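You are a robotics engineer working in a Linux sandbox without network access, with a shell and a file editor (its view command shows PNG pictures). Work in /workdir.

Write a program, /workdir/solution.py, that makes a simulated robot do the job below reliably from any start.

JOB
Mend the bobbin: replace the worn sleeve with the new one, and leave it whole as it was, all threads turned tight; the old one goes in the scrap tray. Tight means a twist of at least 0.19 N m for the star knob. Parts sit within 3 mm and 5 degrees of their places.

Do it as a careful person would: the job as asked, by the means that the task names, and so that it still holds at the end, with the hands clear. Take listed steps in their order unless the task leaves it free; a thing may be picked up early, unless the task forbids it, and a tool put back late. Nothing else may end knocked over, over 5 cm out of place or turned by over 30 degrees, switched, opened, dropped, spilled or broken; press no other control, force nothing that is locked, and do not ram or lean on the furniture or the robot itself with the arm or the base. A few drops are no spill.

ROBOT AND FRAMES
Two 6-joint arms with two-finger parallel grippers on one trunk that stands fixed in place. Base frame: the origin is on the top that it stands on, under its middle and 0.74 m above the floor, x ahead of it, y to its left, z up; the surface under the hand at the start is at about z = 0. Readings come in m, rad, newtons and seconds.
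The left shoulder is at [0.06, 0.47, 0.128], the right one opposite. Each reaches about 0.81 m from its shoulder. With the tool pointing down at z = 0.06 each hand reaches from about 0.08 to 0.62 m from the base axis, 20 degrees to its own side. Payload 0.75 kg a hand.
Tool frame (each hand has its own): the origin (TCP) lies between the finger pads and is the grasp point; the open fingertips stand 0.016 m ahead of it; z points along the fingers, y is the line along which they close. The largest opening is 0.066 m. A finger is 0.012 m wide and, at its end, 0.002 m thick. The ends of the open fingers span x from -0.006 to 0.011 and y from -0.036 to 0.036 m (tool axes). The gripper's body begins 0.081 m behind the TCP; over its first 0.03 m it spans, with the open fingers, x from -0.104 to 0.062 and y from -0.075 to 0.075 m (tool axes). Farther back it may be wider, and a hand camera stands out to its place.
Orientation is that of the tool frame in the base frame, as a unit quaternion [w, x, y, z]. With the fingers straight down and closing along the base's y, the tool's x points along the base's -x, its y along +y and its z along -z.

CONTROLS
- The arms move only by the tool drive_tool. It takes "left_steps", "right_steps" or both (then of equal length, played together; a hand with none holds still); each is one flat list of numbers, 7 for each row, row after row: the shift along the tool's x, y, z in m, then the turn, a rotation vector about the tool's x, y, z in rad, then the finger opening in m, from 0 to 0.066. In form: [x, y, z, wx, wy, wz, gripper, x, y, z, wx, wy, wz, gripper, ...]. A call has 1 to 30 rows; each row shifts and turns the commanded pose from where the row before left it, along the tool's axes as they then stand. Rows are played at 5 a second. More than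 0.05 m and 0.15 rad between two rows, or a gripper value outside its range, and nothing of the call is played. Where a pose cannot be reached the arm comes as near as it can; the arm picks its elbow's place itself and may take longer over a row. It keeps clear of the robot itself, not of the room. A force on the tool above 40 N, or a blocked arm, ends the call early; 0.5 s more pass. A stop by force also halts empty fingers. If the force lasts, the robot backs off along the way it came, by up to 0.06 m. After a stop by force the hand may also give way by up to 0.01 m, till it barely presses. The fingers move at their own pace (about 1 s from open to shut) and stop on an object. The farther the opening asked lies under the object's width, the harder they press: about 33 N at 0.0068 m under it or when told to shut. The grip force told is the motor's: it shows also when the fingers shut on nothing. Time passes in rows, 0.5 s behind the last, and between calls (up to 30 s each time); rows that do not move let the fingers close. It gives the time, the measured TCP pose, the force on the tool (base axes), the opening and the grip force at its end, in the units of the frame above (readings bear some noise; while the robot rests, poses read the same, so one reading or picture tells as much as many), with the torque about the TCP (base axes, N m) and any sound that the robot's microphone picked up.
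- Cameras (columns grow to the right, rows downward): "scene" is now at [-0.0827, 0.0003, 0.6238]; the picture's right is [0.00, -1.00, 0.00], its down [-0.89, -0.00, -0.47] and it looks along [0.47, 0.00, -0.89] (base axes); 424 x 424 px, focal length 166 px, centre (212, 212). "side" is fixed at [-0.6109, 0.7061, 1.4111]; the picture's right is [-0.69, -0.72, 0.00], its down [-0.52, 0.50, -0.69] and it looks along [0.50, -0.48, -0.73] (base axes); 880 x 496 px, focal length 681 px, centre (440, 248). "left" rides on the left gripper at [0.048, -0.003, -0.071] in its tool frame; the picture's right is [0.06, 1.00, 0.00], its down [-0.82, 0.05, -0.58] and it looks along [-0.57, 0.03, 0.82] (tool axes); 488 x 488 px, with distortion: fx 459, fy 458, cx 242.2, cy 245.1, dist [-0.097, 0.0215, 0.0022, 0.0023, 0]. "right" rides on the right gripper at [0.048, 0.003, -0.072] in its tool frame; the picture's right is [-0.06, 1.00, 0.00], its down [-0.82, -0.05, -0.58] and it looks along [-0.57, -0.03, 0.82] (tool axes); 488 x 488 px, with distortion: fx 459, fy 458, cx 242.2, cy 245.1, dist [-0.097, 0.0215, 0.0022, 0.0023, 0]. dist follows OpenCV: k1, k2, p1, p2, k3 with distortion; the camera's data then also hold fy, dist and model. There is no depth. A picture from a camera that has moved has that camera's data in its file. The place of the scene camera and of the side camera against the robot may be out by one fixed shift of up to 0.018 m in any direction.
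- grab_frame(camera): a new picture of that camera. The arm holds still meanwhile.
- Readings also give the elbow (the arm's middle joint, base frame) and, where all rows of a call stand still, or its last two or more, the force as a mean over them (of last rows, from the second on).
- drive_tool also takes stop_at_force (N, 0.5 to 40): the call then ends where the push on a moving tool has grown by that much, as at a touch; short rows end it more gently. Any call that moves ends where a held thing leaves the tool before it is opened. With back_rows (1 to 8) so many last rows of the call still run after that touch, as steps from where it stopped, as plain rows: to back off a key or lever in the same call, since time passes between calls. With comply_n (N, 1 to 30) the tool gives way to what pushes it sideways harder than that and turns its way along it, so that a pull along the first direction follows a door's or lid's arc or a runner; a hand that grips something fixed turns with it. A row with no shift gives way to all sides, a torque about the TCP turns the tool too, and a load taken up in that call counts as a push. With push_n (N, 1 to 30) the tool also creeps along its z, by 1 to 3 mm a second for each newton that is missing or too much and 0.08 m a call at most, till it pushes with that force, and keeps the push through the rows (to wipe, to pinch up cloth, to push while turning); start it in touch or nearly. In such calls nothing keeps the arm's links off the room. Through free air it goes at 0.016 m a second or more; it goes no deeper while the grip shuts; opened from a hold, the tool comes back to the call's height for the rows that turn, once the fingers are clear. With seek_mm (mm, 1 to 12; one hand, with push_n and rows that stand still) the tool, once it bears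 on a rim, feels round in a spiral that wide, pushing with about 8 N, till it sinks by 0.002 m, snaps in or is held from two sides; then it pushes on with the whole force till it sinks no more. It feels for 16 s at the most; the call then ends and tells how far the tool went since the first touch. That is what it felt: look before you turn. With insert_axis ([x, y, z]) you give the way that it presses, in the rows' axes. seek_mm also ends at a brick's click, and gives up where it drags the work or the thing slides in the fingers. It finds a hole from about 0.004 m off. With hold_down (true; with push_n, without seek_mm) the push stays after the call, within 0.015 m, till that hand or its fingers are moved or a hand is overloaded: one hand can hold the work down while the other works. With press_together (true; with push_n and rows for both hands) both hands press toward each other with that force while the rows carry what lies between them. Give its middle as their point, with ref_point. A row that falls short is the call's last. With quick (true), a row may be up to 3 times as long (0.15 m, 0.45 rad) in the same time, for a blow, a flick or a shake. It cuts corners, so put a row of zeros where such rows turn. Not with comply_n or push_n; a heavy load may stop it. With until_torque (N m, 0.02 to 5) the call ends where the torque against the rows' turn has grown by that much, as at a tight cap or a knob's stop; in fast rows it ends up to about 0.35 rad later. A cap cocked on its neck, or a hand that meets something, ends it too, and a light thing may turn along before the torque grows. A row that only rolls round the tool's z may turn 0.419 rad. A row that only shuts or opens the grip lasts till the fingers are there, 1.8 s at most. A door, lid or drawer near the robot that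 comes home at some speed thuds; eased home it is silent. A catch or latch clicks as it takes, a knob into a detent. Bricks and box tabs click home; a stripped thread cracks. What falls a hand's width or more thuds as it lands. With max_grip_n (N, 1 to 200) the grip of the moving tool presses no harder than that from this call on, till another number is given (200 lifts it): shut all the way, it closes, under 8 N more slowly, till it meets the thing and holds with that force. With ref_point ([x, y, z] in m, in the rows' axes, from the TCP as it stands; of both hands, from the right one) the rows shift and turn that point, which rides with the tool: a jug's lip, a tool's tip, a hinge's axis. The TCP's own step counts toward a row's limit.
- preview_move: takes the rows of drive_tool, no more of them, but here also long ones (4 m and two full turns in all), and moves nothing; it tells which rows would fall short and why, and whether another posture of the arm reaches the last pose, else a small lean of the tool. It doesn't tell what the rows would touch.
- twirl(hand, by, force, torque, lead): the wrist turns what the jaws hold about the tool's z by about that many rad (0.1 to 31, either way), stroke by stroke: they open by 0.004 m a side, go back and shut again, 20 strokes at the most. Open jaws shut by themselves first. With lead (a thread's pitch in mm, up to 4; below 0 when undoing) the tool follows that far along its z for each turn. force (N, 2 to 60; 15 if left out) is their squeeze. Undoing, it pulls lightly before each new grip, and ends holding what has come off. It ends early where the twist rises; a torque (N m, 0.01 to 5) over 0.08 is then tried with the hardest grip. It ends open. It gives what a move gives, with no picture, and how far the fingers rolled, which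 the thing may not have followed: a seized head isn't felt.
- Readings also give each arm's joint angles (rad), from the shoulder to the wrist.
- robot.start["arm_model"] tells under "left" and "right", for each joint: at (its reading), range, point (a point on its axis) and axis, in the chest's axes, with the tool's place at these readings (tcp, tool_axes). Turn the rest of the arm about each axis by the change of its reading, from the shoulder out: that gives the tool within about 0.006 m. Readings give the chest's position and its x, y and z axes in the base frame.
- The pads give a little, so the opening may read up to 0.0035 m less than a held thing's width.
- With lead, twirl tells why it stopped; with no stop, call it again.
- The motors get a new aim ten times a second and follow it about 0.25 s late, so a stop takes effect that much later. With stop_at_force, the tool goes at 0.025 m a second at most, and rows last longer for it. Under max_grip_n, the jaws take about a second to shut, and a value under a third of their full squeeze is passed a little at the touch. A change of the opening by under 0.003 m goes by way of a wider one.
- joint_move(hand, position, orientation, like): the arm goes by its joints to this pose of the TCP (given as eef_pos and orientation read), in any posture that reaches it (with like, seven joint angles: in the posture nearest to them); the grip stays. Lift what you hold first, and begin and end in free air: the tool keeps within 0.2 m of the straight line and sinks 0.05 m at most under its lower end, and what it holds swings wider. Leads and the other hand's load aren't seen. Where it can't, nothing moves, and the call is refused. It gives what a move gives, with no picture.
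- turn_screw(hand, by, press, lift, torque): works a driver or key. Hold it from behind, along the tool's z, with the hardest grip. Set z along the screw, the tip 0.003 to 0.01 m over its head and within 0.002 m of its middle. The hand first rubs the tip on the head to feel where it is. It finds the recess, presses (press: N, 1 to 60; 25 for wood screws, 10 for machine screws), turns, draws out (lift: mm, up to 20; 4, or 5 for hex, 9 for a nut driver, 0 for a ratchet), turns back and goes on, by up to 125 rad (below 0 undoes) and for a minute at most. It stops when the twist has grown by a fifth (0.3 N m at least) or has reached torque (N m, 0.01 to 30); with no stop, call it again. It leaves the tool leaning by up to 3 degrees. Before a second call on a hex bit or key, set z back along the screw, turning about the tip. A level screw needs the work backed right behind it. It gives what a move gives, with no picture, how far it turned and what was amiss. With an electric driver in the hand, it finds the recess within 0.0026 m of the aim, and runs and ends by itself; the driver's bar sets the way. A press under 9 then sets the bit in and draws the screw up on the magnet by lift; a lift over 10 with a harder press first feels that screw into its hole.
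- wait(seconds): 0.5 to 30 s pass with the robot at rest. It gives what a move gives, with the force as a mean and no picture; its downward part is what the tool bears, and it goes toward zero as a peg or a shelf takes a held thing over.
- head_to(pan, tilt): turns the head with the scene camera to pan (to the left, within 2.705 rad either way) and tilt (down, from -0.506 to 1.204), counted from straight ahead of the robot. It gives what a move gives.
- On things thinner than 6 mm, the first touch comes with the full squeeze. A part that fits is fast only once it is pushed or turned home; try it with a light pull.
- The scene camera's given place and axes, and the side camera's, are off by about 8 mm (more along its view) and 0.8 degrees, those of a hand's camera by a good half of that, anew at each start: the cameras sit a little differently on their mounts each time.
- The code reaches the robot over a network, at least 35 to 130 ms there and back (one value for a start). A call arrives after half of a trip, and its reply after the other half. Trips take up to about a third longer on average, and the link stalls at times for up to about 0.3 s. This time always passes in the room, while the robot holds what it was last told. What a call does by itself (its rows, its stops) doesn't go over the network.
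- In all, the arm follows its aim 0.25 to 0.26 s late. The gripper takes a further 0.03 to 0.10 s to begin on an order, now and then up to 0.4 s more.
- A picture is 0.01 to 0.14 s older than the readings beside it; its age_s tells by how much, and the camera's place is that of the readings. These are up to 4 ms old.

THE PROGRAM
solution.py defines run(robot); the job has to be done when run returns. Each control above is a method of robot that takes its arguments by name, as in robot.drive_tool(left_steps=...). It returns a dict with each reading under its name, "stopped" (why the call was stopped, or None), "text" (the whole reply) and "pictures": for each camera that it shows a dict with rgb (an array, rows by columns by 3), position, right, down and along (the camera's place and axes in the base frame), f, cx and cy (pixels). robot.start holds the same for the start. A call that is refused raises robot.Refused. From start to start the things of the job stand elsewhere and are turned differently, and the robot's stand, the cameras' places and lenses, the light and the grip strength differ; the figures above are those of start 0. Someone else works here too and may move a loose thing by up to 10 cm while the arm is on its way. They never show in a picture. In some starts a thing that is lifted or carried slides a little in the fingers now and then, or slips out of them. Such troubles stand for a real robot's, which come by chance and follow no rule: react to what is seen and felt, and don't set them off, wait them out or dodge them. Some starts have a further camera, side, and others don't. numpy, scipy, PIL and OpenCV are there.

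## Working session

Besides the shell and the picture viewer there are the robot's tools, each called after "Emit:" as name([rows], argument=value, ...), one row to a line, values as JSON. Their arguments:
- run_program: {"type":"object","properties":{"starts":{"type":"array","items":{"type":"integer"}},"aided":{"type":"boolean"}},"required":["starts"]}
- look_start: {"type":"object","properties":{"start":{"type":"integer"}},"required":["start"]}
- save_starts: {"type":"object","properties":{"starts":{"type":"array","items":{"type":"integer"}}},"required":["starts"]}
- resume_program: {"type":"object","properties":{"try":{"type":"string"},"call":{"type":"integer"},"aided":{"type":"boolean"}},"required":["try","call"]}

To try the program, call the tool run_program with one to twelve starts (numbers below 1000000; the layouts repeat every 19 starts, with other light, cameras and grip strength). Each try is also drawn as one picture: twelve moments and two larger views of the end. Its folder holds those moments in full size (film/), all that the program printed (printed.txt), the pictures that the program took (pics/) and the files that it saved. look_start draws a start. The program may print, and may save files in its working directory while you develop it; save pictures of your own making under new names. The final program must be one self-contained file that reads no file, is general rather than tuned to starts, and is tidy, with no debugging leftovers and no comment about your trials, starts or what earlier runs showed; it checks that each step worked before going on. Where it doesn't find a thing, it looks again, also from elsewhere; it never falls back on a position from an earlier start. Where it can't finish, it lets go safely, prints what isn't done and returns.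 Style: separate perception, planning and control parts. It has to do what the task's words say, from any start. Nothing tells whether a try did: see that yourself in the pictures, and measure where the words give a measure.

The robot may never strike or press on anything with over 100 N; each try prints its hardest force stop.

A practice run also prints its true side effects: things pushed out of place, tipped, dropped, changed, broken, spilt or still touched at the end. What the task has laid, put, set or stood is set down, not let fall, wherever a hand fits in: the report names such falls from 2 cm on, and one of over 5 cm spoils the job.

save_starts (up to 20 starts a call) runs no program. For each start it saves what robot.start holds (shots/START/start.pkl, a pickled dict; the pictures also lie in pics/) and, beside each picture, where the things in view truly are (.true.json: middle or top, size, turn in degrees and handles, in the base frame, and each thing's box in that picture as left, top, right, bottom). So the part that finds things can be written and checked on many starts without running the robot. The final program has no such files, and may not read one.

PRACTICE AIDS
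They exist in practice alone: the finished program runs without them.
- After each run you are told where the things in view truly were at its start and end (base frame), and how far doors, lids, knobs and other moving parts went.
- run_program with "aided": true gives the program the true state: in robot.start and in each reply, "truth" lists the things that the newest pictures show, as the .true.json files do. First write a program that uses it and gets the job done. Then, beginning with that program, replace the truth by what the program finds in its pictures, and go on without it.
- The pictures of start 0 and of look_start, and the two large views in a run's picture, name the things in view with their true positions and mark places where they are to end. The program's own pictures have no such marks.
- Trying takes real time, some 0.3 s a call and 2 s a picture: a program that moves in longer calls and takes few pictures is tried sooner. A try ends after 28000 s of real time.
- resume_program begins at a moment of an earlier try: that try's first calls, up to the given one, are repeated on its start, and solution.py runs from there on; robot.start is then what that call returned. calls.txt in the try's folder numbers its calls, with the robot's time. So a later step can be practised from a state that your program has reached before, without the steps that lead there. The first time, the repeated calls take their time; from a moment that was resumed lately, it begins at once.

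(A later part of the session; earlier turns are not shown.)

```bash
cd /workdir && sed -n 292,352p dev/parts/p6_job.py
```

```text
        return goal

    def touch_down(self, arm, spot):
        """Lowers the load on to a spot under it until the arm lags."""
        name = arm.load()
        self.check_hold(arm)
        arm.settle(self.tool_for(name, shift(z=0.01) @ spot), 0.002, 0.002)
        self.check_hold(arm)
        for depth in (0.003, 0.007, 0.011):
            arm.slide(self.tool_for(name, shift(z=-depth) @ spot), free=False, pace=0.003)
            self.check_hold(arm)
            if self.belief.pose(name)[2, 3] > spot[2, 3] - depth + 0.0015:
                break

    def set_down(self, arm, spot):
        """Stands the load on a spot under it, lets go and looks at it."""
        name = arm.load()
        self.touch_down(arm, spot)
        pose = self.belief.pose(name)
        self.belief.place(name, shift(*pose[:2, 3], spot[2, 3]) @ spin(heading(pose)), doubt(0.004, 7e-4, 0.3, 5))
        arm.fingers(WIDE_OPEN)
        arm.rise(arm.pose()[2, 3] + 0.06)
        self.scout.see(arm, name)

    def set_aside(self, arm, hands):
        """Leaves the load on the table where these hands reach it."""
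        name = arm.load()
        spot = self.planner.choose_spot(arm.hand, hands, name, [inv(self.belief.local[name])])
        if spot is None:
            raise Trouble(f'there is no room for the {TITLE[name]}')
        self.set_down(arm, self.carry(arm, spot, SET_DOWN))

    def stand_up(self, name):
        """Turns a fallen thing towards upright and lets it settle on the table, to be looked for anew."""
        hand, grip, spot = self.planner.choose_righting(name)
        arm, end_to_end = self.arms[hand], abs(grip[2, 1]) > 0.9
        if end_to_end:
            arm.fingers(KNOB_H + 0.016)
        self.take(arm, name, grip)
        arm.travel(self.tool_for(name, shift(z=SET_DOWN[0]) @ spot))
        self.touch_down(arm, spot)
        self.belief.forget(name)
        arm.fingers(WIDE_OPEN)
        arm.rise(arm.pose()[2, 3] + 0.1)

    def plan_fetch(self, name, goal, heights, ignore=(), overlap=0.0):
        """The arm and the grip that best take a thing to a goal, or None."""
        best = 0, None
        for arm in self.scout.nearest_arms(goal[:3, 3] / 2 + self.belief.pose(name)[:3, 3] / 2):
            rating, grip = self.planner.choose_grip(arm.hand, name, goal, heights, ignore, overlap)
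            if rating > best[0] * 1.2:
                best = rating, (arm, grip)
        return best[1]

    def fetch(self, name, target, floor, heights):
        """Gets a thing into a hand that can bring it to a target, passing it on by the table if need be."""
        goal, ignore = self.belief.pose(target) @ shift(z=floor), (target, *self.belief.children(target))
        arm = self.holder(name)
        if arm and self.planner.turn_to_suit(arm.hand, goal, [inv(self.belief.local[name])], heights, ignore)[0] > 0:
            return arm
        plan = None if arm else self.plan_fetch(name, goal, heights, ignore)
```

```bash
cd /workdir && cat dev/parts/p4_plan.py
```

```text
# =================================================================================================
# Planning: postures and ways that keep clear
# =================================================================================================

FINGERS_DOWN = frame(np.diag([-1.0, 1.0, -1.0]))

# Balls (x, y, z, radius) that cover the hand, in the tool frame.
HAND_BALLS = np.array(
    [(x, side * y, z, r) for side in (-1, 1)
     for x, y, z, r in ((0.003, 0.032, 0.008, 0.009), (0, 0.036, -0.018, 0.016), (-0.006, 0.042, -0.05, 0.025))]
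    + [(x, y, -0.108, 0.03) for x in (-0.078, -0.022, 0.036) for y in (-0.05, 0, 0.05)]
    + [(0.055, 0, -0.085, 0.025), (-0.045, 0, -0.145, 0.05), (0.02, 0, -0.145, 0.05)])
FINGER_GAP = np.linspace((0, -WIDE_OPEN / 2, 0.016), (0, WIDE_OPEN / 2, 0.016), 14)

# The balls are larger than the hand. Where a thing rests against another, they may overlap that by so much.
OVERLAPS = (0, 0.008, 0.015)

# How high on a thing the hand grips, and its tilts from the thing's axis, the best first.
# The first tilt for a sleeve lets the hand's camera look straight down the bore.
GRIPS = {'knob': (0.028, (0, 15, -15, 30, 45, 60)), 'worn': (SLEEVE_H - 0.018, (31, 42, 18, 52, 5))}
GRIPS['new'] = GRIPS['worn']

# For a fallen thing: the grip's height and tilt, and the lean at which it is let go. From a small lean
# it settles upright. Otherwise it is laid on its side with a heading that suits the next grip.
RIGHTINGS = {'knob': ((0.027, 75, 30), (0.027, 65, 20), (0.027, 84, 39),
                      (0.003, 145, 105), (0.003, 135, 105), (0.003, 120, 105), (0.027, 105, 105)),
             'worn': ((0.07, 52, 0), (0.07, 62, 0), (0.07, 42, 0), (0.07, 72, 10), (0.05, 90, 90), (0.07, 90, 90))}
RIGHTINGS['new'] = RIGHTINGS['worn']

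# The heights over a spot between which a thing is set down.
SET_DOWN = (0.05, 0)


def grip_pose(height, tilt=0.0):
    """The tool in a thing's frame. A tilt brings the hand's camera over the thing's axis."""
    return shift(z=height) @ FINGERS_DOWN @ tip(tilt)


def righting_grips(name):
    """The grips for a fallen thing, each with the lean at which it is let go.

    The last take it with the very fingertips, which fit beside other things; the knob from end to end.
    """
    grips = [(grip_pose(height, tilt) @ shift(z=-0.004), degrees) for height, tilt, degrees in RIGHTINGS[name]]
    rolls = np.radians((90, -90) if name == 'knob' else (0,))
    return grips + [(grip_pose(MIDDLE[name], 90) @ shift(z=-0.012) @ spin(roll), grips[-1][1]) for roll in rolls]


def box_distance(points, half_x, half_y, radius, height, hollow=False):
    sides = abs(points[:, :2]) - [half_x, half_y]
    across = np.linalg.norm(sides.clip(0), axis=1) + sides.max(1).clip(None, 0) - radius
    gaps = np.c_[abs(across + 0.003) - 0.003 if hollow else across, abs(points[:, 2] - height / 2) - height / 2]
    return np.linalg.norm(gaps.clip(0), axis=1) + gaps.max(1).clip(None, 0)


class Planner:
    """Works in true joint angles, that is, with the believed errors added to the readings.

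    dead_ends holds the tool poses at which the robot would not let a hand go on.
    """

    def __init__(self, belief):
        self.belief = belief
        self.leaflet, self.dead_ends = None, {hand: [] for hand in HANDS}
        self.mast = np.c_[np.linspace((0, 0, 0.06), belief.pose('scene eye')[:3, 3] * [1.6, 1, 0.75], 14),
                          np.full(14, 0.03)]

    def joints(self, hand):
        return self.belief.joints[hand] + self.belief.error[hand]

    def balls(self, hand, joints):
        """Balls that cover an arm and what it holds."""
        tool, points, _ = self.belief.chain[hand].links(joints)
        links = np.vstack([np.linspace(points[2], points[k], 6) for k in (1, 4)])
        parts = [np.c_[apply(tool, HAND_BALLS[:, :3]), HAND_BALLS[:, 3]], np.c_[links, np.full(12, 0.05)]]
        for name in self.belief.children(hand):
            _, _, radius, height = BULK[name][0]
            rim = np.vstack([circle(8) * (radius - 0.005) + UP * z for z in (0.005, height / 2, height - 0.005)])
            parts.append(np.c_[apply(tool @ self.belief.local[name], rim), np.full(len(rim), 0.005)])
        return np.vstack(parts)

    def robot_balls(self, hands):
        """Balls round the robot, with these of its arms."""
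        parts = [self.mast, [(0, 0, 0.03, 0.065)]] + [self.balls(hand, self.joints(hand)) for hand in hands]
        parts += [[(*chain.shoulder[:2], z, radius)] for chain in self.belief.chain.values()
                  for z, radius in ((0, 0.115), (0.1, 0.08))]
        return np.vstack(parts)

    def known_balls(self, hands, flat=True):
        """The same, and balls round the known things but the open tray, with the flat ones or without."""
        parts = [self.robot_balls(hands)]
        for name in set(self.belief.things()) - {'tray'}:
            for half_x, half_y, radius, height in BULK[name]:
                if flat or radius:
                    spans = [np.linspace(low, high, int((high - low) / 0.012) + 1)
                             for low, high in ((-half_x, half_x), (-half_y, half_y), (0, height))]
                    points = apply(self.belief.pose(name), np.stack(np.meshgrid(*spans), -1).reshape(-1, 3))
                    parts.append(np.c_[points, np.full(len(points), radius + 0.01)])
        return np.vstack(parts)

    def room_distance(self, points, ignore=()):
        """How far the points are from the fixtures and from the things that stand about."""
        found = [box_distance(points, 0, 0, 0.05, 0.095),
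                 (np.linalg.norm(points[:, None] - self.mast[:, :3], axis=2) - self.mast[:, 3]).min(1)]
        if self.leaflet is not None:
            x, y, z = apply(inv(self.leaflet), points).T
            face = (LEAFLET_LEAN * z - LEAFLET_H * x) / np.hypot(LEAFLET_LEAN, LEAFLET_H)
            gaps = np.c_[np.maximum(face, z - LEAFLET_H), abs(y) - LEAFLET_HALF]
            found.append(np.linalg.norm(gaps.clip(0), axis=1) + gaps.max(1).clip(None, 0) - 0.01)
        for name in self.belief.things():
            if name not in ignore and self.belief.parent[name] not in HANDS:
                local = apply(inv(self.belief.pose(name)), points)
                found += [box_distance(local, *size, hollow=name == 'tray') for size in BULK[name]]
        return np.min(found, 0)

    def overlaps(self, name):
        """Whether a thing is believed to be inside another."""
        middle = apply(self.belief.pose(name), UP[None] * MIDDLE[name])
        return self.room_distance(middle, (name,))[0] < 0

    def floor(self, place):
        """The height of what a thing rests on at a place."""
        for name, size, height in (('stand', CLEATS, PLATE[2]), ('tray', TRAY, TRAY_FLOOR)):
            if name in self.belief.local and (abs(apply(inv(self.belief.pose(name)), place))[:2] < size[:2]).all():
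                return height
        return 0.0

    def altitude(self, name, pose):
        """How far a small part's lowest point is over the floor under it."""
        return pose[2, 3] - tipped(name, np.degrees(lean(pose)))[2, 3] - self.floor(apply(pose, UP * MIDDLE[name]))

    def clearance(self, hand, joints, ignore=()):
        """The smallest gap between the arm, with its load, and anything not to be ignored."""
        balls = self.balls(hand, joints)
        gaps = [self.room_distance(balls[:, :3], ignore) - balls[:, 3]]
        own = balls[:len(HAND_BALLS)]
        for chain in self.belief.chain.values():
            foot = own[:, :3] - chain.shoulder * [1, 1, 0]
            gaps += [box_distance(foot, 0, 0, *size) - own[:, 3] for size in ((0.105, 0.03), (0.065, 0.17))]
        for end in self.dead_ends[hand]:
            apart = inv(end) @ self.belief.chain[hand].tool(joints)
            gaps.append(max(np.linalg.norm(apart[:3, 3]), 0.14 * np.linalg.norm(rotvec(apart[:3, :3]))) - 0.05)
        if 'other arm' not in ignore:
            other = HANDS[hand == 'left']
            others = self.balls(other, self.joints(other))
            gaps.append(np.linalg.norm(balls[:, None, :3] - others[:, :3], axis=2) - balls[:, 3:] - others[:, 3])
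        if 'table' not in ignore:
            gaps.append(balls[:, 2] - balls[:, 3])
        return min(gap.min() for gap in gaps)

    def straddles(self, tool, ignore):
        """Whether the tray's thin wall would come between the fingertips."""
        if 'tray' in ignore or 'tray' not in self.belief.local:
            return False
        points = apply(inv(self.belief.pose('tray')) @ tool, FINGER_GAP)
        return box_distance(points, *BULK['tray'][0], hollow=True).min() < 0

    def posture(self, hand, goal):
        """The elbow-up joint angles for a tool pose, or None."""
        chain = self.belief.chain[hand]
        seed = np.array([0, 0.2, 1.1, 0, 1.6, 0])
        wrist, ahead = (apply(pose, -0.2 * UP) - chain.shoulder for pose in (goal, chain.tool(seed)))
        seed[0] = (np.arctan2(wrist[1], wrist[0]) - np.arctan2(ahead[1], ahead[0])) * chain.axes[0, 2]
        tool, _, axes = chain.links(seed)
        seed[5] = heading(inv(tool) @ goal) * (axes[5] @ tool[:3, 2])
        joints = chain.solve(goal, seed)
        return None if joints is None else wrap(joints)

    def line(self, hand, goal, joints=None, step=0.01):
        """Postures along the straight way to a tool pose, or None where it is out of reach."""
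        chain = self.belief.chain[hand]
        path = [self.joints(hand) if joints is None else joints]
        first = chain.tool(path[0])
        way, turn = goal[:3, 3] - first[:3, 3], rotvec(first[:3, :3].T @ goal[:3, :3])
        count = int(max(np.linalg.norm(way) / step, np.linalg.norm(turn) / 0.25)) + 1
        for part in np.arange(1, count + 1) / count:
            path.append(chain.solve(frame(first[:3, :3] @ rot(turn * part), first[:3, 3] + way * part), path[-1]))
            if path[-1] is None or (path[-1] < chain.low).any() or (path[-1] > chain.high).any():
                return None
        return path[1:]

    def ease(self, hand, poses, ignore=(), overlap=0.0):
        """Rates a run of tool poses: 1 with ample room for joints and hand, 0 with none but the overlap."""
        chain, joints, worst = self.belief.chain[hand], self.posture(hand, poses[0]), 1.0
        for pose in poses:
            joints = None if joints is None else chain.solve(pose, joints)
            if joints is None or self.straddles(pose, ignore):
                return -np.inf
            over_table = apply(pose, HAND_BALLS[:, :3])[:, 2] - HAND_BALLS[:, 3]
            worst = min(worst, (chain.margin(joints) - 0.05) / 0.3, over_table.min() / 0.008)
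            if worst > 0:
                worst = min(worst, (self.clearance(hand, joints, (*ignore, 'table', 'other arm')) + overlap) / 0.04)
            if worst <= 0:
                break
        return worst

    def best(self, hand, runs, ignore=(), overlap=0.0):
        """The rating and the index of the best of some runs of tool poses. A short way counts a little."""
        options = [(-np.inf, 0, None)]
        for index, poses in enumerate(runs):
            rating = self.ease(hand, poses, ignore, overlap)
            if rating > 0:
                effort = np.abs(self.posture(hand, poses[0]) - self.joints(hand)).sum()
                options.append((rating - 0.03 * effort, rating, index))
        return max(options)[1:]

    def turn_to_suit(self, hand, base, grips, heights, ignore=()):
        """The rating and the frame, turned as best suits a hand that moves along its axis with these grips."""
        frames = [headed(base, angle) for angle in np.radians(np.arange(0, 360, 10))]
        runs = [[pose @ shift(z=z) @ grip for grip in grips for z in heights] for pose in frames]
        rating, index = self.best(hand, runs, ignore)
        return rating, None if index is None else frames[index]

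    def approach(self, name, grip, distance):
        """The tool pose at a distance from a grip: along an upright thing's axis, else along the fingers."""
        pose = self.belief.pose(name)
        return pose @ grip @ shift(z=-distance) if lying(pose) else pose @ shift(z=distance) @ grip

    def choose_grip(self, hand, name, goal, heights, ignore, overlap):
        """The rating and the grip with which a hand can best take a thing and bring it to a goal."""
        height, tilts = GRIPS[name]
        angles = np.radians(np.arange(30, 360, 60) if name == 'knob' else np.arange(0, 360, 10))
        on_bobbin = self.belief.parent[name] == 'stand'
        best = 0, None
        for rank, tilt in enumerate(tilts):
            grips = [spin(angle) @ grip_pose(height, tilt) for angle in angles]
            runs = [[self.approach(name, grip, z) for z in (0.13 if on_bobbin else 0.07, 0)] for grip in grips]
            rating, index = self.best(hand, runs, (name, 'stand') if on_bobbin else (name,), overlap)
            if rating > 0:
                rating = min(rating, self.turn_to_suit(hand, goal, [grips[index]], heights, (name, *ignore))[0])
            if rating * 0.7 ** rank > best[0]:
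                best = rating * 0.7 ** rank, grips[index]
            if best[0] > 0.7 ** (rank + 1):
                break
        return best

    def choose_righting(self, name):
        """The hand and the grip that best take a fallen thing, and the pose in which to let it go.

        The hand may lean aside, round the thing's axis, to keep off what the thing has rolled against.
        """
        pose, (holds, leans) = self.belief.pose(name), zip(*righting_grips(name))
        ends = [np.eye(4)] + [shift(z=SLEEVE_H) @ tip(180)] * (name != 'knob')
        turns = np.radians(np.arange(0, 360, 10) if lean(pose) > 2.6 else np.arange(-60, 61, 10))
        bases = [end @ spin(np.arctan2(*(pose @ end)[2, 1::-1]) + turn) for end in ends for turn in turns]
        for overlap in OVERLAPS:
            options = []
            for hand, (rank, hold) in product(HANDS, enumerate(holds)):
                runs = [[self.approach(name, base @ hold, distance) for distance in (0.07, 0)] for base in bases]
                rating, index = self.best(hand, runs, (name,), overlap)
                if rating > 0:
                    rest = tipped(name, leans[rank]) @ spin(np.pi)
                    rating *= 0.9 ** rank * (0.1 if lying(rest) and not overlap else 1)
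                    options.append((rating, hand, bases[index], hold, rest))
            for _, hand, base, hold, rest in sorted(options, key=lambda option: -option[0]):
                spot = self.choose_spot(hand, [hand], name, [rest @ hold] + [rest @ holds[0]] * int(lying(rest)))
                if spot is not None:
                    return hand, base @ hold, spot @ rest @ inv(base)
        raise Trouble(f'no hand can stand the {TITLE[name]} up')

    def choose_spot(self, hand, hands, name, grips):
        """A free spot that some hands reach, turned to suit one of them with these grips, or None."""
        for spot in self.free_spots(hands, name):
            rating, spot = self.turn_to_suit(hand, spot, grips, SET_DOWN, (name,))
            if rating > 0.3:
                return spot
        return None

    def free_spots(self, hands, name):
        """Places on the table, near the stand and well clear of all else, that these hands reach."""
        stand = self.belief.pose('stand')[:3, 3] * [1, 1, 0]
        spots = np.vstack([stand + circle(24) * radius for radius in (0.15, 0.18, 0.21, 0.25)])
        room = self.room_distance(spots + 0.01 * UP, ('stand', name))
        reach = [np.linalg.norm((spots - self.belief.chain[hand].shoulder)[:, :2], axis=1) for hand in hands]
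        scores = (room.clip(None, 0.12) - 0.4 * np.max(abs(np.array(reach) - 0.38), 0)
                  - 0.2 * np.linalg.norm(spots - stand, axis=1))
        return [shift(*spots[index]) for index in np.argsort(-scores)
                if spots[index, 0] > 0.06 and room[index] > 0.05][:12]

    def vantage(self, hand, place):
        """A tool pose from which the hand's camera looks at a place, as steeply as it can, or None."""
        for slant in (0, 20, -20, 40, -40):
            stance = tip(slant) @ grip_pose(0.19, 31)
            rating, turned = self.turn_to_suit(hand, shift(*place[:2]), [stance], (0,))
            if rating > 0.5:
                return turned @ stance
        return None

    def route(self, hand, goal):
        """A clear way to a posture: up as little as needed, across by the joints, and down."""
        chain = self.belief.chain[hand]
        ends = [(joints, chain.tool(joints), self.clearance(hand, joints)) for joints in (self.joints(hand), goal)]

        def shortfall(joints):
            place = chain.tool(joints)[:3, 3]
            need = min(gap - 0.003 + 0.25 * np.linalg.norm(place - pose[:3, 3]) for _, pose, gap in ends)
            return min(need, 0.03) - self.clearance(hand, joints)

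        best = np.inf, None
        for level in (0, 0.1, 0.14, 0.18, 0.22, 0.26, 0.3, 0.34):
            for inwards in (0, 0.06, 0.12):
                legs = []
                for joints, pose, _ in ends:
                    rise = max(0, level - pose[2, 3])
                    back = unit((chain.shoulder - pose[:3, 3]) * [1, 1, 0]) * inwards
                    first = [joints] + (self.line(hand, shift(z=min(rise, 0.05)) @ pose, joints, 0.02) or [])
                    second = self.line(hand, shift(*back[:2], rise) @ pose, first[-1], 0.02)
                    legs.append(second and first + second)
                if not all(legs):
                    continue
                count = int(np.abs(legs[0][-1] - legs[1][-1]).max() / 0.08) + 2
                path = legs[0][1:] + list(np.linspace(legs[0][-1], legs[1][-1], count)[1:-1]) + legs[1][::-1]
                best = min(best, (max(map(shortfall, path)), path), key=lambda option: option[0])
                if best[0] <= 0:
                    return best[1]
        if best[0] > 0.018:
            raise Trouble(f'the {hand} hand has no clear way')
        return best[1]
```

```bash
cd /workdir && cat dev/parts/p2_belief.py dev/parts/p5_control.py
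```

```text
# =================================================================================================
# Perception: what is believed about the arms and the things
# =================================================================================================

def doubt(across, along, tilt, turn):
    """The covariance of a pose from deviations in metres and degrees, about its z axis and across."""
    return np.diag([across, across, along, *np.radians([tilt, tilt, turn])]) ** 2


def level_doubt(name, pose, *deviations):
    """A doubt about a thing's middle in the room's axes, as a covariance in the thing's own frame."""
    change = adjoint(inv(pose) @ shift(*apply(pose, UP * MIDDLE[name])))
    return change @ doubt(*deviations) @ change.T


class Belief:
    """A Kalman estimate of each arm's joint errors and of the pose of every camera and thing.

    Cameras and things hang from a parent: the room (None), a hand or another thing.
    """

    NAMES = HANDS + ('left eye', 'right eye', 'scene eye') + tuple(DRAWINGS)
    JOINT_ERROR = np.radians([1.2, 1.2, 1.5, 2.5, 2.5, 2.5])
    JOINT_DRIFT = np.radians([0.08, 0.08, 0.1, 0.15, 0.15, 0.2])
    SLACK = doubt(2e-4, 2e-4, 0.1, 0.2)
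    GRIP_PLAY = np.diag([0.0015, 0.0004, 0.002, *np.radians([1, 3, 1])]) ** 2

    def __init__(self, start):
        self.block = {name: np.s_[6 * i:6 * i + 6] for i, name in enumerate(self.NAMES)}
        self.cov = np.zeros((6 * len(self.NAMES),) * 2)
        self.chain = {hand: Chain(start, hand) for hand in HANDS}
        self.joints = {hand: self.chain[hand].start for hand in HANDS}
        self.error = {hand: np.zeros(6) for hand in HANDS}
        self.opening = {hand: start[hand + '_opening'] for hand in HANDS}
        self.parent, self.local, self.given_mount, self.last_seen = {}, {}, {}, {}
        self.place('scene eye', View(start['pictures']['scene'], 'scene').given, doubt(0.012, 0.015, 0.8, 0.8))
        for hand in HANDS:
            self.loosen(hand, np.diag(self.JOINT_ERROR ** 2))
            self.given_mount[hand] = inv(self.pose(hand)) @ View(start['pictures'][hand], hand).given
            self.place(hand + ' eye', self.given_mount[hand], doubt(0.003, 0.005, 0.4, 0.4), hand)

    def pose(self, name, within=None):
        if within is not None:
            return inv(self.pose(within)) @ self.pose(name)
        if name is None:
            return np.eye(4)
        if name in HANDS:
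            return self.chain[name].tool(self.joints[name] + self.error[name])
        return self.pose(self.parent[name]) @ self.local[name]

    def motion(self, name):
        """How a frame moves in the room for each component of the estimate's error."""
        rates = np.zeros((6, len(self.cov)))
        if name in HANDS:
            _, points, axes = self.chain[name].links(self.joints[name] + self.error[name])
            rates[:, self.block[name]] = np.vstack([np.cross(points, axes).T, axes.T])
        elif name is not None:
            rates = self.motion(self.parent[name])
            rates[:, self.block[name]] = adjoint(self.pose(name))
        return rates

    def sway(self, name, within):
        """The same as seen from another frame, as a twist in the frame's own axes."""
        return adjoint(inv(self.pose(name))) @ (self.motion(name) - self.motion(within))

    def loosen(self, name, cov):
        self.cov[self.block[name], self.block[name]] += cov

    def grip_play(self, name):
        """The doubt about a held thing, which may slide between the pads or swing about them."""
        change = adjoint(inv(self.local[name]))
        return change @ self.GRIP_PLAY @ change.T

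    def place(self, name, pose, cov, parent=None):
        """Forgets all about a thing and starts again from a guess."""
        self.parent[name], self.local[name] = parent, pose
        self.cov[self.block[name]] = self.cov[:, self.block[name]] = 0
        self.loosen(name, cov)

    def attach(self, name, parent, cov):
        """From now on the thing moves with the parent."""
        change = np.eye(len(self.cov))
        change[self.block[name]] = self.sway(name, parent)
        self.local[name], self.parent[name] = self.pose(name, parent), parent
        self.cov = change @ self.cov @ change.T
        self.loosen(name, cov)

    def forget(self, name, note=True):
        """Gives a thing up as lost, and all that hangs from it, noting where it was."""
        for child in self.children(name):
            self.forget(child, note)
        if note:
            self.last_seen[name] = self.pose(name)[:3, 3]
        del self.parent[name], self.local[name]

    def children(self, parent):
        return [name for name in self.things() if self.parent[name] == parent]

    def things(self):
        return [name for name in DRAWINGS if name in self.local]

    def read_tool(self, hand, pose, seed=None):
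        """Takes in where the motors say that the tool is."""
        seed = self.joints[hand] if seed is None else seed
        joints = self.chain[hand].solve(pose, seed)
        joints = seed if joints is None else joints
        moved = np.abs(joints - self.joints[hand])
        share = np.r_[[moved[:5].max()] * 5, moved.max()].clip(0, 0.5) / 0.5
        self.loosen(hand, np.diag(self.JOINT_DRIFT ** 2 * share))
        self.joints[hand] = joints

    def correct(self, rates, expected, change, left):
        """Updates from a quantity whose covariance fell from expected to left as it moved by change."""
        gain = self.cov @ rates.T @ np.linalg.inv(expected)
        self.cov = self.cov - gain @ (expected - left) @ gain.T
        self.cov = (self.cov + self.cov.T) / 2
        step = gain @ change
        for hand in HANDS:
            self.error[hand] = self.error[hand] + step[self.block[hand]]
        for name in self.local:
            self.local[name] = self.local[name] @ twist(step[self.block[name]])

    def require(self, name, within, misfit, deviations):
        """Takes in that misfit(the thing's pose in the other frame) is about zero."""
        pose = self.pose(name, within)
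        slope = np.array([misfit(pose @ twist(step)) - misfit(pose) for step in 1e-5 * np.eye(6)]).T / 1e-5
        rates = slope @ self.sway(name, within)
        expected = rates @ self.cov @ rates.T + np.diag(np.square(deviations))
        self.correct(rates, expected, -misfit(pose), 0 * expected)

    def match(self, view, names, slack=SLACK):
        """Fits the named things in the view; slack is the error of the drawing itself."""
        eye = view.camera + ' eye'
        things = {name: (self.pose(name, eye), DRAWINGS[name]) for name in self.things()}
        if view.camera in names:
            opening = self.opening[view.camera]
            things = {view.camera: (self.pose(view.camera, eye), lambda shape: draw_fingers(shape, opening))}
        elif view.camera in HANDS:
            view.hide_fingers(self.pose(view.camera, eye), self.opening[view.camera])
        rates = np.vstack([self.sway(name, eye) for name in names])
        expected = rates @ self.cov @ rates.T + np.kron(np.eye(len(names)), slack)
        basis = np.linalg.cholesky(expected)
        fit = Matcher(view, things, names, basis).fit()
        if fit:
            fit.twists = basis @ fit.u
            fit.evidence = rates, expected, fit.twists, basis @ np.linalg.inv(fit.information) @ basis.T
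        return fit

    def observe(self, view, *names, jump=None, least=0.35, slack=SLACK):
        """Corrects the estimate from the view. Tells whether the things were there to be seen.

        jump is the covariance of a sudden move that the first of them may have made.
        """
        fit, before = self.match(view, names, slack), self.cov.copy()
        if jump is not None:
            self.loosen(names[0], jump)
            moved = self.match(view, names, slack)
            if moved and moved.support >= least and (not fit or moved.merit > 1.03 * fit.merit + 2):
                fit = moved
            else:
                self.cov = before
        if fit is None or fit.support < least:
            return False
        self.correct(*fit.evidence)
        return True


# =================================================================================================
# Control: the soft arms, the fingers and the cameras
# =================================================================================================

class Arm:
    """Drives one arm. Its joints trail their command by a bias and by a slack against their motion."""

    SLACK = np.array([2, 9, 5, 2, 3, 1.5]) * 1e-3

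    def __init__(self, robot, belief, planner, hand):
        self.robot, self.belief, self.planner, self.hand = robot, belief, planner, hand
        self.chain = belief.chain[hand]
        self.command = belief.joints[hand].copy()
        self.bias, self.sense = np.zeros(6), np.zeros(6)
        self.width, self.unsent = WIDE_OPEN, np.eye(4)
        self.reply = robot.start

    def pose(self):
        return self.belief.pose(self.hand)

    def reading(self, name):
        return self.reply[f'{self.hand}_{name}']

    def take_in(self, reply):
        self.reply = reply
        w, x, y, z = self.reading('orientation')
        pose = frame(Rotation.from_quat([x, y, z, w]).as_matrix(), self.reading('eef_pos'))
        self.belief.read_tool(self.hand, pose, np.array(self.reading('joint angles'))[self.chain.moving])
        self.belief.opening[self.hand] = self.reading('opening')

    def anchor(self):
        """Sends the command as an absolute pose, so that it is known exactly. Needs free air."""
        pose, like = self.chain.tool(self.command), np.zeros(7)
        like[self.chain.moving] = self.command
        x, y, z, w = Rotation.from_matrix(pose[:3, :3]).as_quat().tolist()
        self.take_in(self.robot.joint_move(hand=self.hand, position=pose[:3, 3].tolist(),
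                                           orientation=[w, x, y, z], like=like.tolist()))
        self.learn_bias()

    def play(self, rows, **options):
        """Plays the rows. Returns why they were stopped or fell short, or None."""
        for first in range(0, len(rows), 30):
            steps = [float(value) for row in rows[first:first + 30] for value in row]
            self.take_in(self.robot.drive_tool(**{self.hand + '_steps': steps}, **options))
            stopped, text = self.reply['stopped'], self.reply['text']
            if self.hand + ' hand out of reach' in text:
                self.planner.dead_ends[self.hand].append(self.pose())
                stopped = stopped or 'it can go no farther'
            if stopped:
                lead = 0 if 'measured' in text else self.bias + self.SLACK * self.sense
                self.command = self.belief.joints[self.hand] + lead
                return stopped
        return None

    def rows_to(self, command, pace, turn):
        first, last = self.chain.tool(self.command), self.chain.tool(command)
        count = int(max(np.linalg.norm(last[:3, 3] - first[:3, 3]) / pace,
                        np.abs(command - self.command).sum() / turn)) + 1
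        poses = [self.chain.tool(joints) for joints in np.linspace(self.command, command, count + 1)]
        self.command = command.copy()
        return [self.row(inv(before) @ after) for before, after in zip(poses, poses[1:])]

    def row(self, step):
        """The row for a step of the tool. The robot takes four decimals; the rest goes into the next row."""
        step = self.unsent @ step
        six = np.round(np.r_[step[:3, 3], rotvec(step[:3, :3])], 4)
        self.unsent = inv(twist(six)) @ step
        return [*six, self.width]

    def still(self, count):
        return [[0, 0, 0, 0, 0, 0, self.width]] * count

    def follow(self, path, free=True, pace=0.03, turn=0.14, **options):
        """Moves through true postures. Only a free move, touching nothing, teaches the bias."""
        rows, last = [], self.belief.joints[self.hand]
        for joints in path:
            wanted = joints - self.belief.error[self.hand]
            moved = abs(wanted - last) > 7e-4
            self.sense, last = np.where(moved, np.sign(wanted - last), self.sense), np.where(moved, wanted, last)
            rows += self.rows_to(wanted + self.bias + self.SLACK * self.sense, pace, turn)
        stopped = self.play(rows + self.still(2), **options)
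        if free and not stopped:
            self.learn_bias()
        return stopped

    def learn_bias(self):
        self.bias = (self.command - self.belief.joints[self.hand] - self.SLACK * self.sense).clip(-0.06, 0.06)

    def nudge(self, offset):
        """Shifts the command a little, making no allowance for slack."""
        path = self.planner.line(self.hand, shift(*offset) @ self.pose())
        if path is None:
            raise Trouble(f'the {self.hand} hand cannot reach')
        rows = self.rows_to(self.command + path[-1] - self.planner.joints(self.hand), 0.004, 0.14)
        self.expect_free(self.play(rows + self.still(1)))
        self.learn_bias()

    def slide(self, goal, step=0.01, **options):
        """Moves straight to a tool pose."""
        path = self.planner.line(self.hand, goal, step=step)
        if path is None:
            raise Trouble(f'the {self.hand} hand cannot reach')
        return self.follow(path, **options)

    def roll_sign(self):
        tool, _, axes = self.chain.links(self.command)
        return np.sign(axes[5] @ tool[:3, 2])

    def rolled(self):
        """The last joint's angle, counted about the tool's z axis."""
        return self.belief.joints[self.hand][5] * self.roll_sign()

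    def roll(self, angle, pace=0.35, **options):
        """Turns the last joint alone, to an angle counted about the tool's z axis."""
        sign = self.roll_sign()
        change = angle - self.command[5] * sign
        count = int(abs(change) / pace) + 1
        step = round(change / count, 4)
        self.command[5] += count * step * sign
        self.sense[5] = np.sign(change) * sign
        return self.play([[0, 0, 0, 0, 0, step, self.width]] * count + self.still(2), **options)

    def twist(self):
        """The torque with which the hand turns about its z axis."""
        return -np.dot(self.reading('ft_torque'), self.pose()[:3, 2])

    def is_at(self, goal, across, height):
        miss, turn = self.pose()[:3, 3] - goal[:3, 3], rotvec((inv(goal) @ self.pose())[:3, :3])
        return np.hypot(*miss[:2]) < across and abs(miss[2]) < height and np.linalg.norm(turn) < 8 * across

    def settle(self, goal, across=0.001, height=0.003):
        """Moves straight through free air and corrects until the tool is there."""
        for _ in range(4):
            if self.is_at(goal, across, height):
                return
            self.expect_free(self.slide(goal))
        if not self.is_at(goal, 0.008, 0.008):
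            raise Trouble(f'the {self.hand} hand does not get where it should')

    def travel(self, goal):
        """Moves to a tool pose by a clear way."""
        joints = self.planner.posture(self.hand, goal)
        if joints is None:
            raise Trouble(f'the {self.hand} hand cannot reach')
        self.expect_free(self.follow(self.planner.route(self.hand, joints)))

    def rise(self, height):
        """Moves straight up, if there is reach for it, so that the tool is at least this high."""
        path = self.planner.line(self.hand, shift(z=max(0.0, height - self.pose()[2, 3])) @ self.pose())
        if path and self.pose()[2, 3] < height - 0.01:
            self.expect_free(self.follow(path, pace=0.02))

    def park(self):
        """Goes to wait high in front of its shoulder, out of the way and of the scene camera's view."""
        goal = shift(*self.chain.shoulder + [0.2, 0, 0.2]) @ FINGERS_DOWN
        if np.linalg.norm(self.pose()[:3, 3] - goal[:3, 3]) > 0.04:
            self.travel(goal)

    def expect_free(self, stopped):
        if stopped:
            raise Trouble(f'the {self.hand} hand was stopped: {stopped}')

    def fingers(self, width, force=25):
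        self.width = width
        self.play(self.still(3), max_grip_n=force)
        return self.reading('opening')

    def look(self):
        view = View(self.robot.grab_frame(camera=self.hand)['pictures'][self.hand], self.hand)
        self.belief.read_tool(self.hand, view.given @ inv(self.belief.given_mount[self.hand]))
        return view

    def load(self):
        """The name of what the hand holds, or None."""
        return next(iter(self.belief.children(self.hand)), None)
```

```bash
cd /workdir && cat dev/parts/p0_base.py; cat dev/res.py dev/wrap.py dev/rnd4.py dev/t_rt.py dev/edit.py
```

```text
"""Mends the sanding bobbin: knob off, worn sleeve into the tray, new sleeve on, knob tight.

Perception fits the parts' outlines to the pictures and keeps one Kalman estimate of the parts
and of the arms' own errors. Planning picks postures and ways that keep clear of the room.
Control drives the soft joints. The job ties them together and checks every step.
"""
from collections import Counter
from contextlib import suppress
from functools import partial
from itertools import product
from types import SimpleNamespace

import cv2
import numpy as np
from scipy.spatial.transform import Rotation

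HANDS = ('left', 'right')
UP = np.array([0.0, 0.0, 1.0])
WIDE_OPEN = 0.066

# Sizes in metres. Each thing's frame lies in the middle of its underside, z up.
PLATE = (0.0504, 0.0655, 0.014)
COLLAR_R, COLLAR_TOP = 0.029, 0.030
DRUM_R, CHAMFER_FOOT, CHAMFER_R, DRUM_TOP = 0.025, 0.116, 0.0228, 0.119
STUD_R, STUD_TIP_R, STUD_TOP = 0.0049, 0.004, 0.133
PITCH, THREAD_START = 0.0015, 0.128
SLEEVE_R, BORE_R, SLEEVE_H = 0.0276, 0.0256, 0.088
FLANGE_R, FLANGE_FOOT, FLANGE_H, HOLE_R, NECK_R, NECK_TOP = 0.0271, 0.0006, 0.0037, 0.006, 0.0115, 0.0175
STAR_R, STAR_LOBE, STAR_FOOT, STAR_EDGE, KNOB_H = 0.0201, 0.0019, 0.0205, 0.0298, 0.0329
TRAY, TRAY_FLOOR = (0.060, 0.075, 0.035), 0.004
CLEATS = (0.073, 0.088, 0.015)
LEAFLET_HALF, LEAFLET_DEPTH, LEAFLET_LEAN, LEAFLET_H = 0.21, 0.193, 0.125, 0.265

# Rounded boxes (half x, half y, corner radius, height) that cover each thing. The tray is hollow.
BULK = {'stand': ((*CLEATS[:2], 0, CLEATS[2]), (0, 0, COLLAR_R, STUD_TOP)), 'tray': ((*TRAY[:2], 0, TRAY[2]),),
        'worn': ((0, 0, SLEEVE_R, SLEEVE_H),), 'new': ((0, 0, SLEEVE_R, SLEEVE_H),),
        'knob': ((0, 0, FLANGE_R, KNOB_H),)}
TITLE = {'stand': 'bobbin stand', 'tray': 'scrap tray', 'knob': 'star knob', 'worn': 'worn sleeve',
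         'new': 'new sleeve'}
SMALL_PARTS = ('knob', 'worn', 'new')
MIDDLE = {'stand': 0.0, 'tray': 0.0, 'knob': KNOB_H / 2, 'worn': SLEEVE_H / 2, 'new': SLEEVE_H / 2}


class Trouble(Exception):
    """A step did not work out."""


# =================================================================================================
# Geometry
# =================================================================================================

def frame(turn=np.eye(3), place=(0, 0, 0)):
    pose = np.eye(4)
    pose[:3, :3], pose[:3, 3] = turn, place
    return pose


def shift(x=0.0, y=0.0, z=0.0):
    return frame(place=(x, y, z))


def rot(vector):
    return cv2.Rodrigues(np.asarray(vector, float))[0]


def rotvec(matrix):
    return Rotation.from_matrix(matrix).as_rotvec()


def spin(angle):
    return frame(rot(UP * angle))


def tip(degrees):
    return frame(rot([0, np.radians(degrees), 0]))


def twist(six):
    return frame(rot(six[3:]), six[:3])


def inv(pose):
    return frame(pose[:3, :3].T, -pose[:3, :3].T @ pose[:3, 3])


def apply(pose, points):
    return points @ pose[:3, :3].T + pose[:3, 3]


def adjoint(pose):
    turn = pose[:3, :3]
    return np.block([[turn, np.cross(pose[:3, 3], turn.T).T], [np.zeros((3, 3)), turn]])


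def unit(vectors):
    return vectors / np.maximum(np.linalg.norm(vectors, axis=-1, keepdims=True), 1e-12)


def circle(count):
    angle = np.arange(count) * 2 * np.pi / count
    return np.stack([np.cos(angle), np.sin(angle), 0 * angle], 1)


def lean(pose):
    """The angle between a frame's z axis and its parent's."""
    return np.arccos(np.clip(pose[2, 2], -1, 1))


def lying(pose):
    return lean(pose) > 0.7


def heading(pose):
    return np.arctan2(pose[1, 0], pose[0, 0])


def headed(pose, angle):
    """The pose turned about its own z axis so that its x axis heads this way in the room."""
    return pose @ spin(angle - heading(pose))


def wrap(angle):
    return (angle + np.pi) % (2 * np.pi) - np.pi


def axes_frame(columns, place):
    u, _, vt = np.linalg.svd(np.array(columns, float).T)
    return frame(u @ vt, place)


class Chain:
    """The kinematics of one arm."""

    def __init__(self, start, hand):
        model = start['arm_model'][hand]
        chest = axes_frame(start['chest axes'], start['chest position'])
        self.moving = [i for i, (low, high) in enumerate(model['range']) if high > low]
        self.start = np.array(model['at'])[self.moving]
        self.low, self.high = np.array(model['range'])[self.moving].T
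        self.points = apply(chest, np.array(model['point'])[self.moving])
        self.axes = unit(np.array(model['axis'])[self.moving] @ chest[:3, :3].T)
        self.start_tool = chest @ axes_frame(model['tool_axes'], model['tcp'])
        self.shoulder = self.points[1]

    def links(self, joints):
        """The tool's pose, and a point and the direction of each joint's axis."""
        pose, points, axes = np.eye(4), [], []
        for point, axis, angle in zip(self.points, self.axes, joints - self.start):
            points.append(apply(pose, point))
            axes.append(pose[:3, :3] @ axis)
            turn = rot(axis * angle)
            pose = pose @ frame(turn, point - turn @ point)
        return pose @ self.start_tool, np.array(points), np.array(axes)

    def tool(self, joints):
        return self.links(joints)[0]

    def solve(self, goal, seed):
        """The joint angles near the seed that put the tool at the goal, or None."""
        joints = np.array(seed, float)
        for _ in range(30):
            pose, points, axes = self.links(joints)
            miss = np.r_[goal[:3, 3] - pose[:3, 3], rotvec(goal[:3, :3] @ pose[:3, :3].T)]
            if np.abs(miss).max() < 3e-5:
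                return joints
            rates = np.vstack([np.cross(axes, pose[:3, 3] - points).T, axes.T])
            step = np.linalg.solve(rates.T @ rates + 1e-5 * np.eye(6), rates.T @ miss)
            joints = joints + step * min(1, 0.5 / np.abs(step).max())
        return None

    def margin(self, joints):
        """How far a posture is from the joints' ends and from a stretched elbow or wrist."""
        _, points, _ = self.links(joints)
        upper, fore = unit(points[2] - points[1]), unit(points[4] - points[2])
        bend = np.arccos(np.clip(upper @ fore, -1, 1))
        return min((joints - self.low).min(), (self.high - joints).min(), bend - 0.3,
                   joints[4] - 0.15)


import sys,glob,re; sys.path.insert(0,'/workdir/dev')
from fault import *
def checkpoint(robot):
    best=(9,None)
    for f in sorted(glob.glob('/workdir/runs/*/log.txt'))[::-1][:45]:
        for m in re.finditer(r'=== checkpoint (\S+) at call (\d+) t=(\S+)',open(f).read()):
            if abs(float(m[3])-robot.start['time_s'])<0.25 and os.path.exists(os.path.dirname(f)+f'/ck_{m[1]}.pkl'):
                p=os.path.dirname(f)+f'/ck_{m[1]}.pkl'; job=pickle.load(open(p,'rb'))[0]
                d=sum(np.abs(np.array(robot.start[h+'_joint angles'])[job.belief.chain[h].moving]-job.belief.joints[h]).sum() for h in HANDS)
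                if d<=best[0]: best=(d,p)
    print('resuming',best); return best[1]
def run(robot):
    job=begin(robot,checkpoint(robot))
    job.planner.dead_ends=getattr(job.planner,'dead_ends',{h:[] for h in HANDS})
    job.worn_set_down=getattr(job,'worn_set_down',any('set_down' in l and 'left' in l or 'set_down' in l for l in [] ) or ('worn' in job.belief.local and job.scrapped() and not lying(job.belief.pose('worn'))))
    finish(job)
import sys; sys.path.insert(0,'/workdir/dev')
from hook import *
def run(robot):
    finish(begin(robot))
import sys; sys.path.insert(0,'/workdir/dev')
from fault import *
import zlib, hook
hook.KEEP=False
def run(robot):
    rng=np.random.default_rng(zlib.crc32(robot.start['pictures']['scene']['rgb'].tobytes()))
    state={'step':None}; pending={'put_knob_aside','scrap_worn','fit_new','place_knob'}
    def wrap(n):
        fn=getattr(Job,n)
        def w(self):
            state['step']=n
            try: return fn(self)
            finally: state['step']=None
        w.__name__=n; setattr(Job,n,w)
    for n in list(pending): wrap(n)
    _travel=Arm.travel
    def travel(self,goal):
        name=self.load()
        if name and state['step'] in pending:
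            pending.discard(state['step']); part=rng.uniform(0.02,1); tilt=rng.uniform(0,20)
            path=self.planner.route(self.hand,self.planner.posture(self.hand,goal))
            self.follow(path[:max(1,int(len(path)*part))])
            mid=apply(self.belief.pose(name),UP*MIDDLE[name])
            try: self.slide(shift(*mid)@frame(rot(np.radians(tilt)*unit(np.r_[rng.normal(size=2),0])))@shift(*-mid)@self.pose())
            except Trouble: pass
            log('#### DROP',name,mid)
            self.fingers(WIDE_OPEN); self.fingers(0,7)
            raise Trouble(f'forced drop at {mid.round(2)}')
        return _travel(self,goal)
    Arm.travel=travel
    job=begin(robot); job.tight=True
    finish(job)
import sys,builtins,time,glob; sys.path.insert(0,'/workdir/dev')
from t_lodge import *
np.set_printoptions(precision=3,suppress=True,linewidth=200)
def load(f): return pickle.load(open(sorted(glob.glob(f))[0],'rb'))[0]
for a,z,name in (('runs/064_start81/ck_16_*','runs/064_start81/ck_17_*','knob'),('runs/064_start82/ck_07_*','runs/064_start82/ck_08_*','worn')):
    hand,grip,spot=load(a).planner.choose_righting(name)
    job=load(z); b,p=job.belief,job.planner; ch=b.chain[hand]
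    goal=job.handler.tool_for(name,shift(z=0.05)@spot); G=p.posture(hand,goal); J=p.joints(hand)
    print(name,hand,'from',J,ch.margin(J),p.clearance(hand,J),'to',G,ch.margin(G),p.clearance(hand,G)); print(ch.low,ch.high)
    print('tool z',ch.tool(J)[:3,2],goal[:3,2])
    for level in (0.1,0.14,0.18,0.22,0.26,0.3):
        row=[]
        for inw in (0,0.06,0.12):
            legs=[]
            for j in (J,G):
                pose=ch.tool(j); rise=max(0,level-pose[2,3]); back=unit((ch.shoulder-pose[:3,3])*[1,1,0])*inw
                first=[j]+(p.line(hand,shift(z=min(rise,.05))@pose,j,.02) or []); second=p.line(hand,shift(*back[:2],rise)@pose,first[-1],.02); legs.append(second and first+second)
            if not all(legs): row.append([bool(l) for l in legs]); continue
            mid=list(np.linspace(legs[0][-1],legs[1][-1],30))
            row.append([round(float(min(p.clearance(hand,q) for q in part)),3) for part in (legs[0],mid,legs[1])])
        print(level,row)
def sub(p,a,b):
    p='/workdir/dev/parts/'+[f for f in __import__('os').listdir('/workdir/dev/parts') if f.startswith(p)][0]
    s=open(p).read(); assert s.count(a)==1,(p,s.count(a),a); open(p,'w').write(s.replace(a,b))
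def between(p,a,z,b):
    p='/workdir/dev/parts/'+[f for f in __import__('os').listdir('/workdir/dev/parts') if f.startswith(p)][0]
    s=open(p).read(); assert s.count(a)==1,(p,s.count(a),a); i=s.index(a); j=s.index(z,i+1) if z else len(s); open(p,'w').write(s[:i]+b+s[j:])
```

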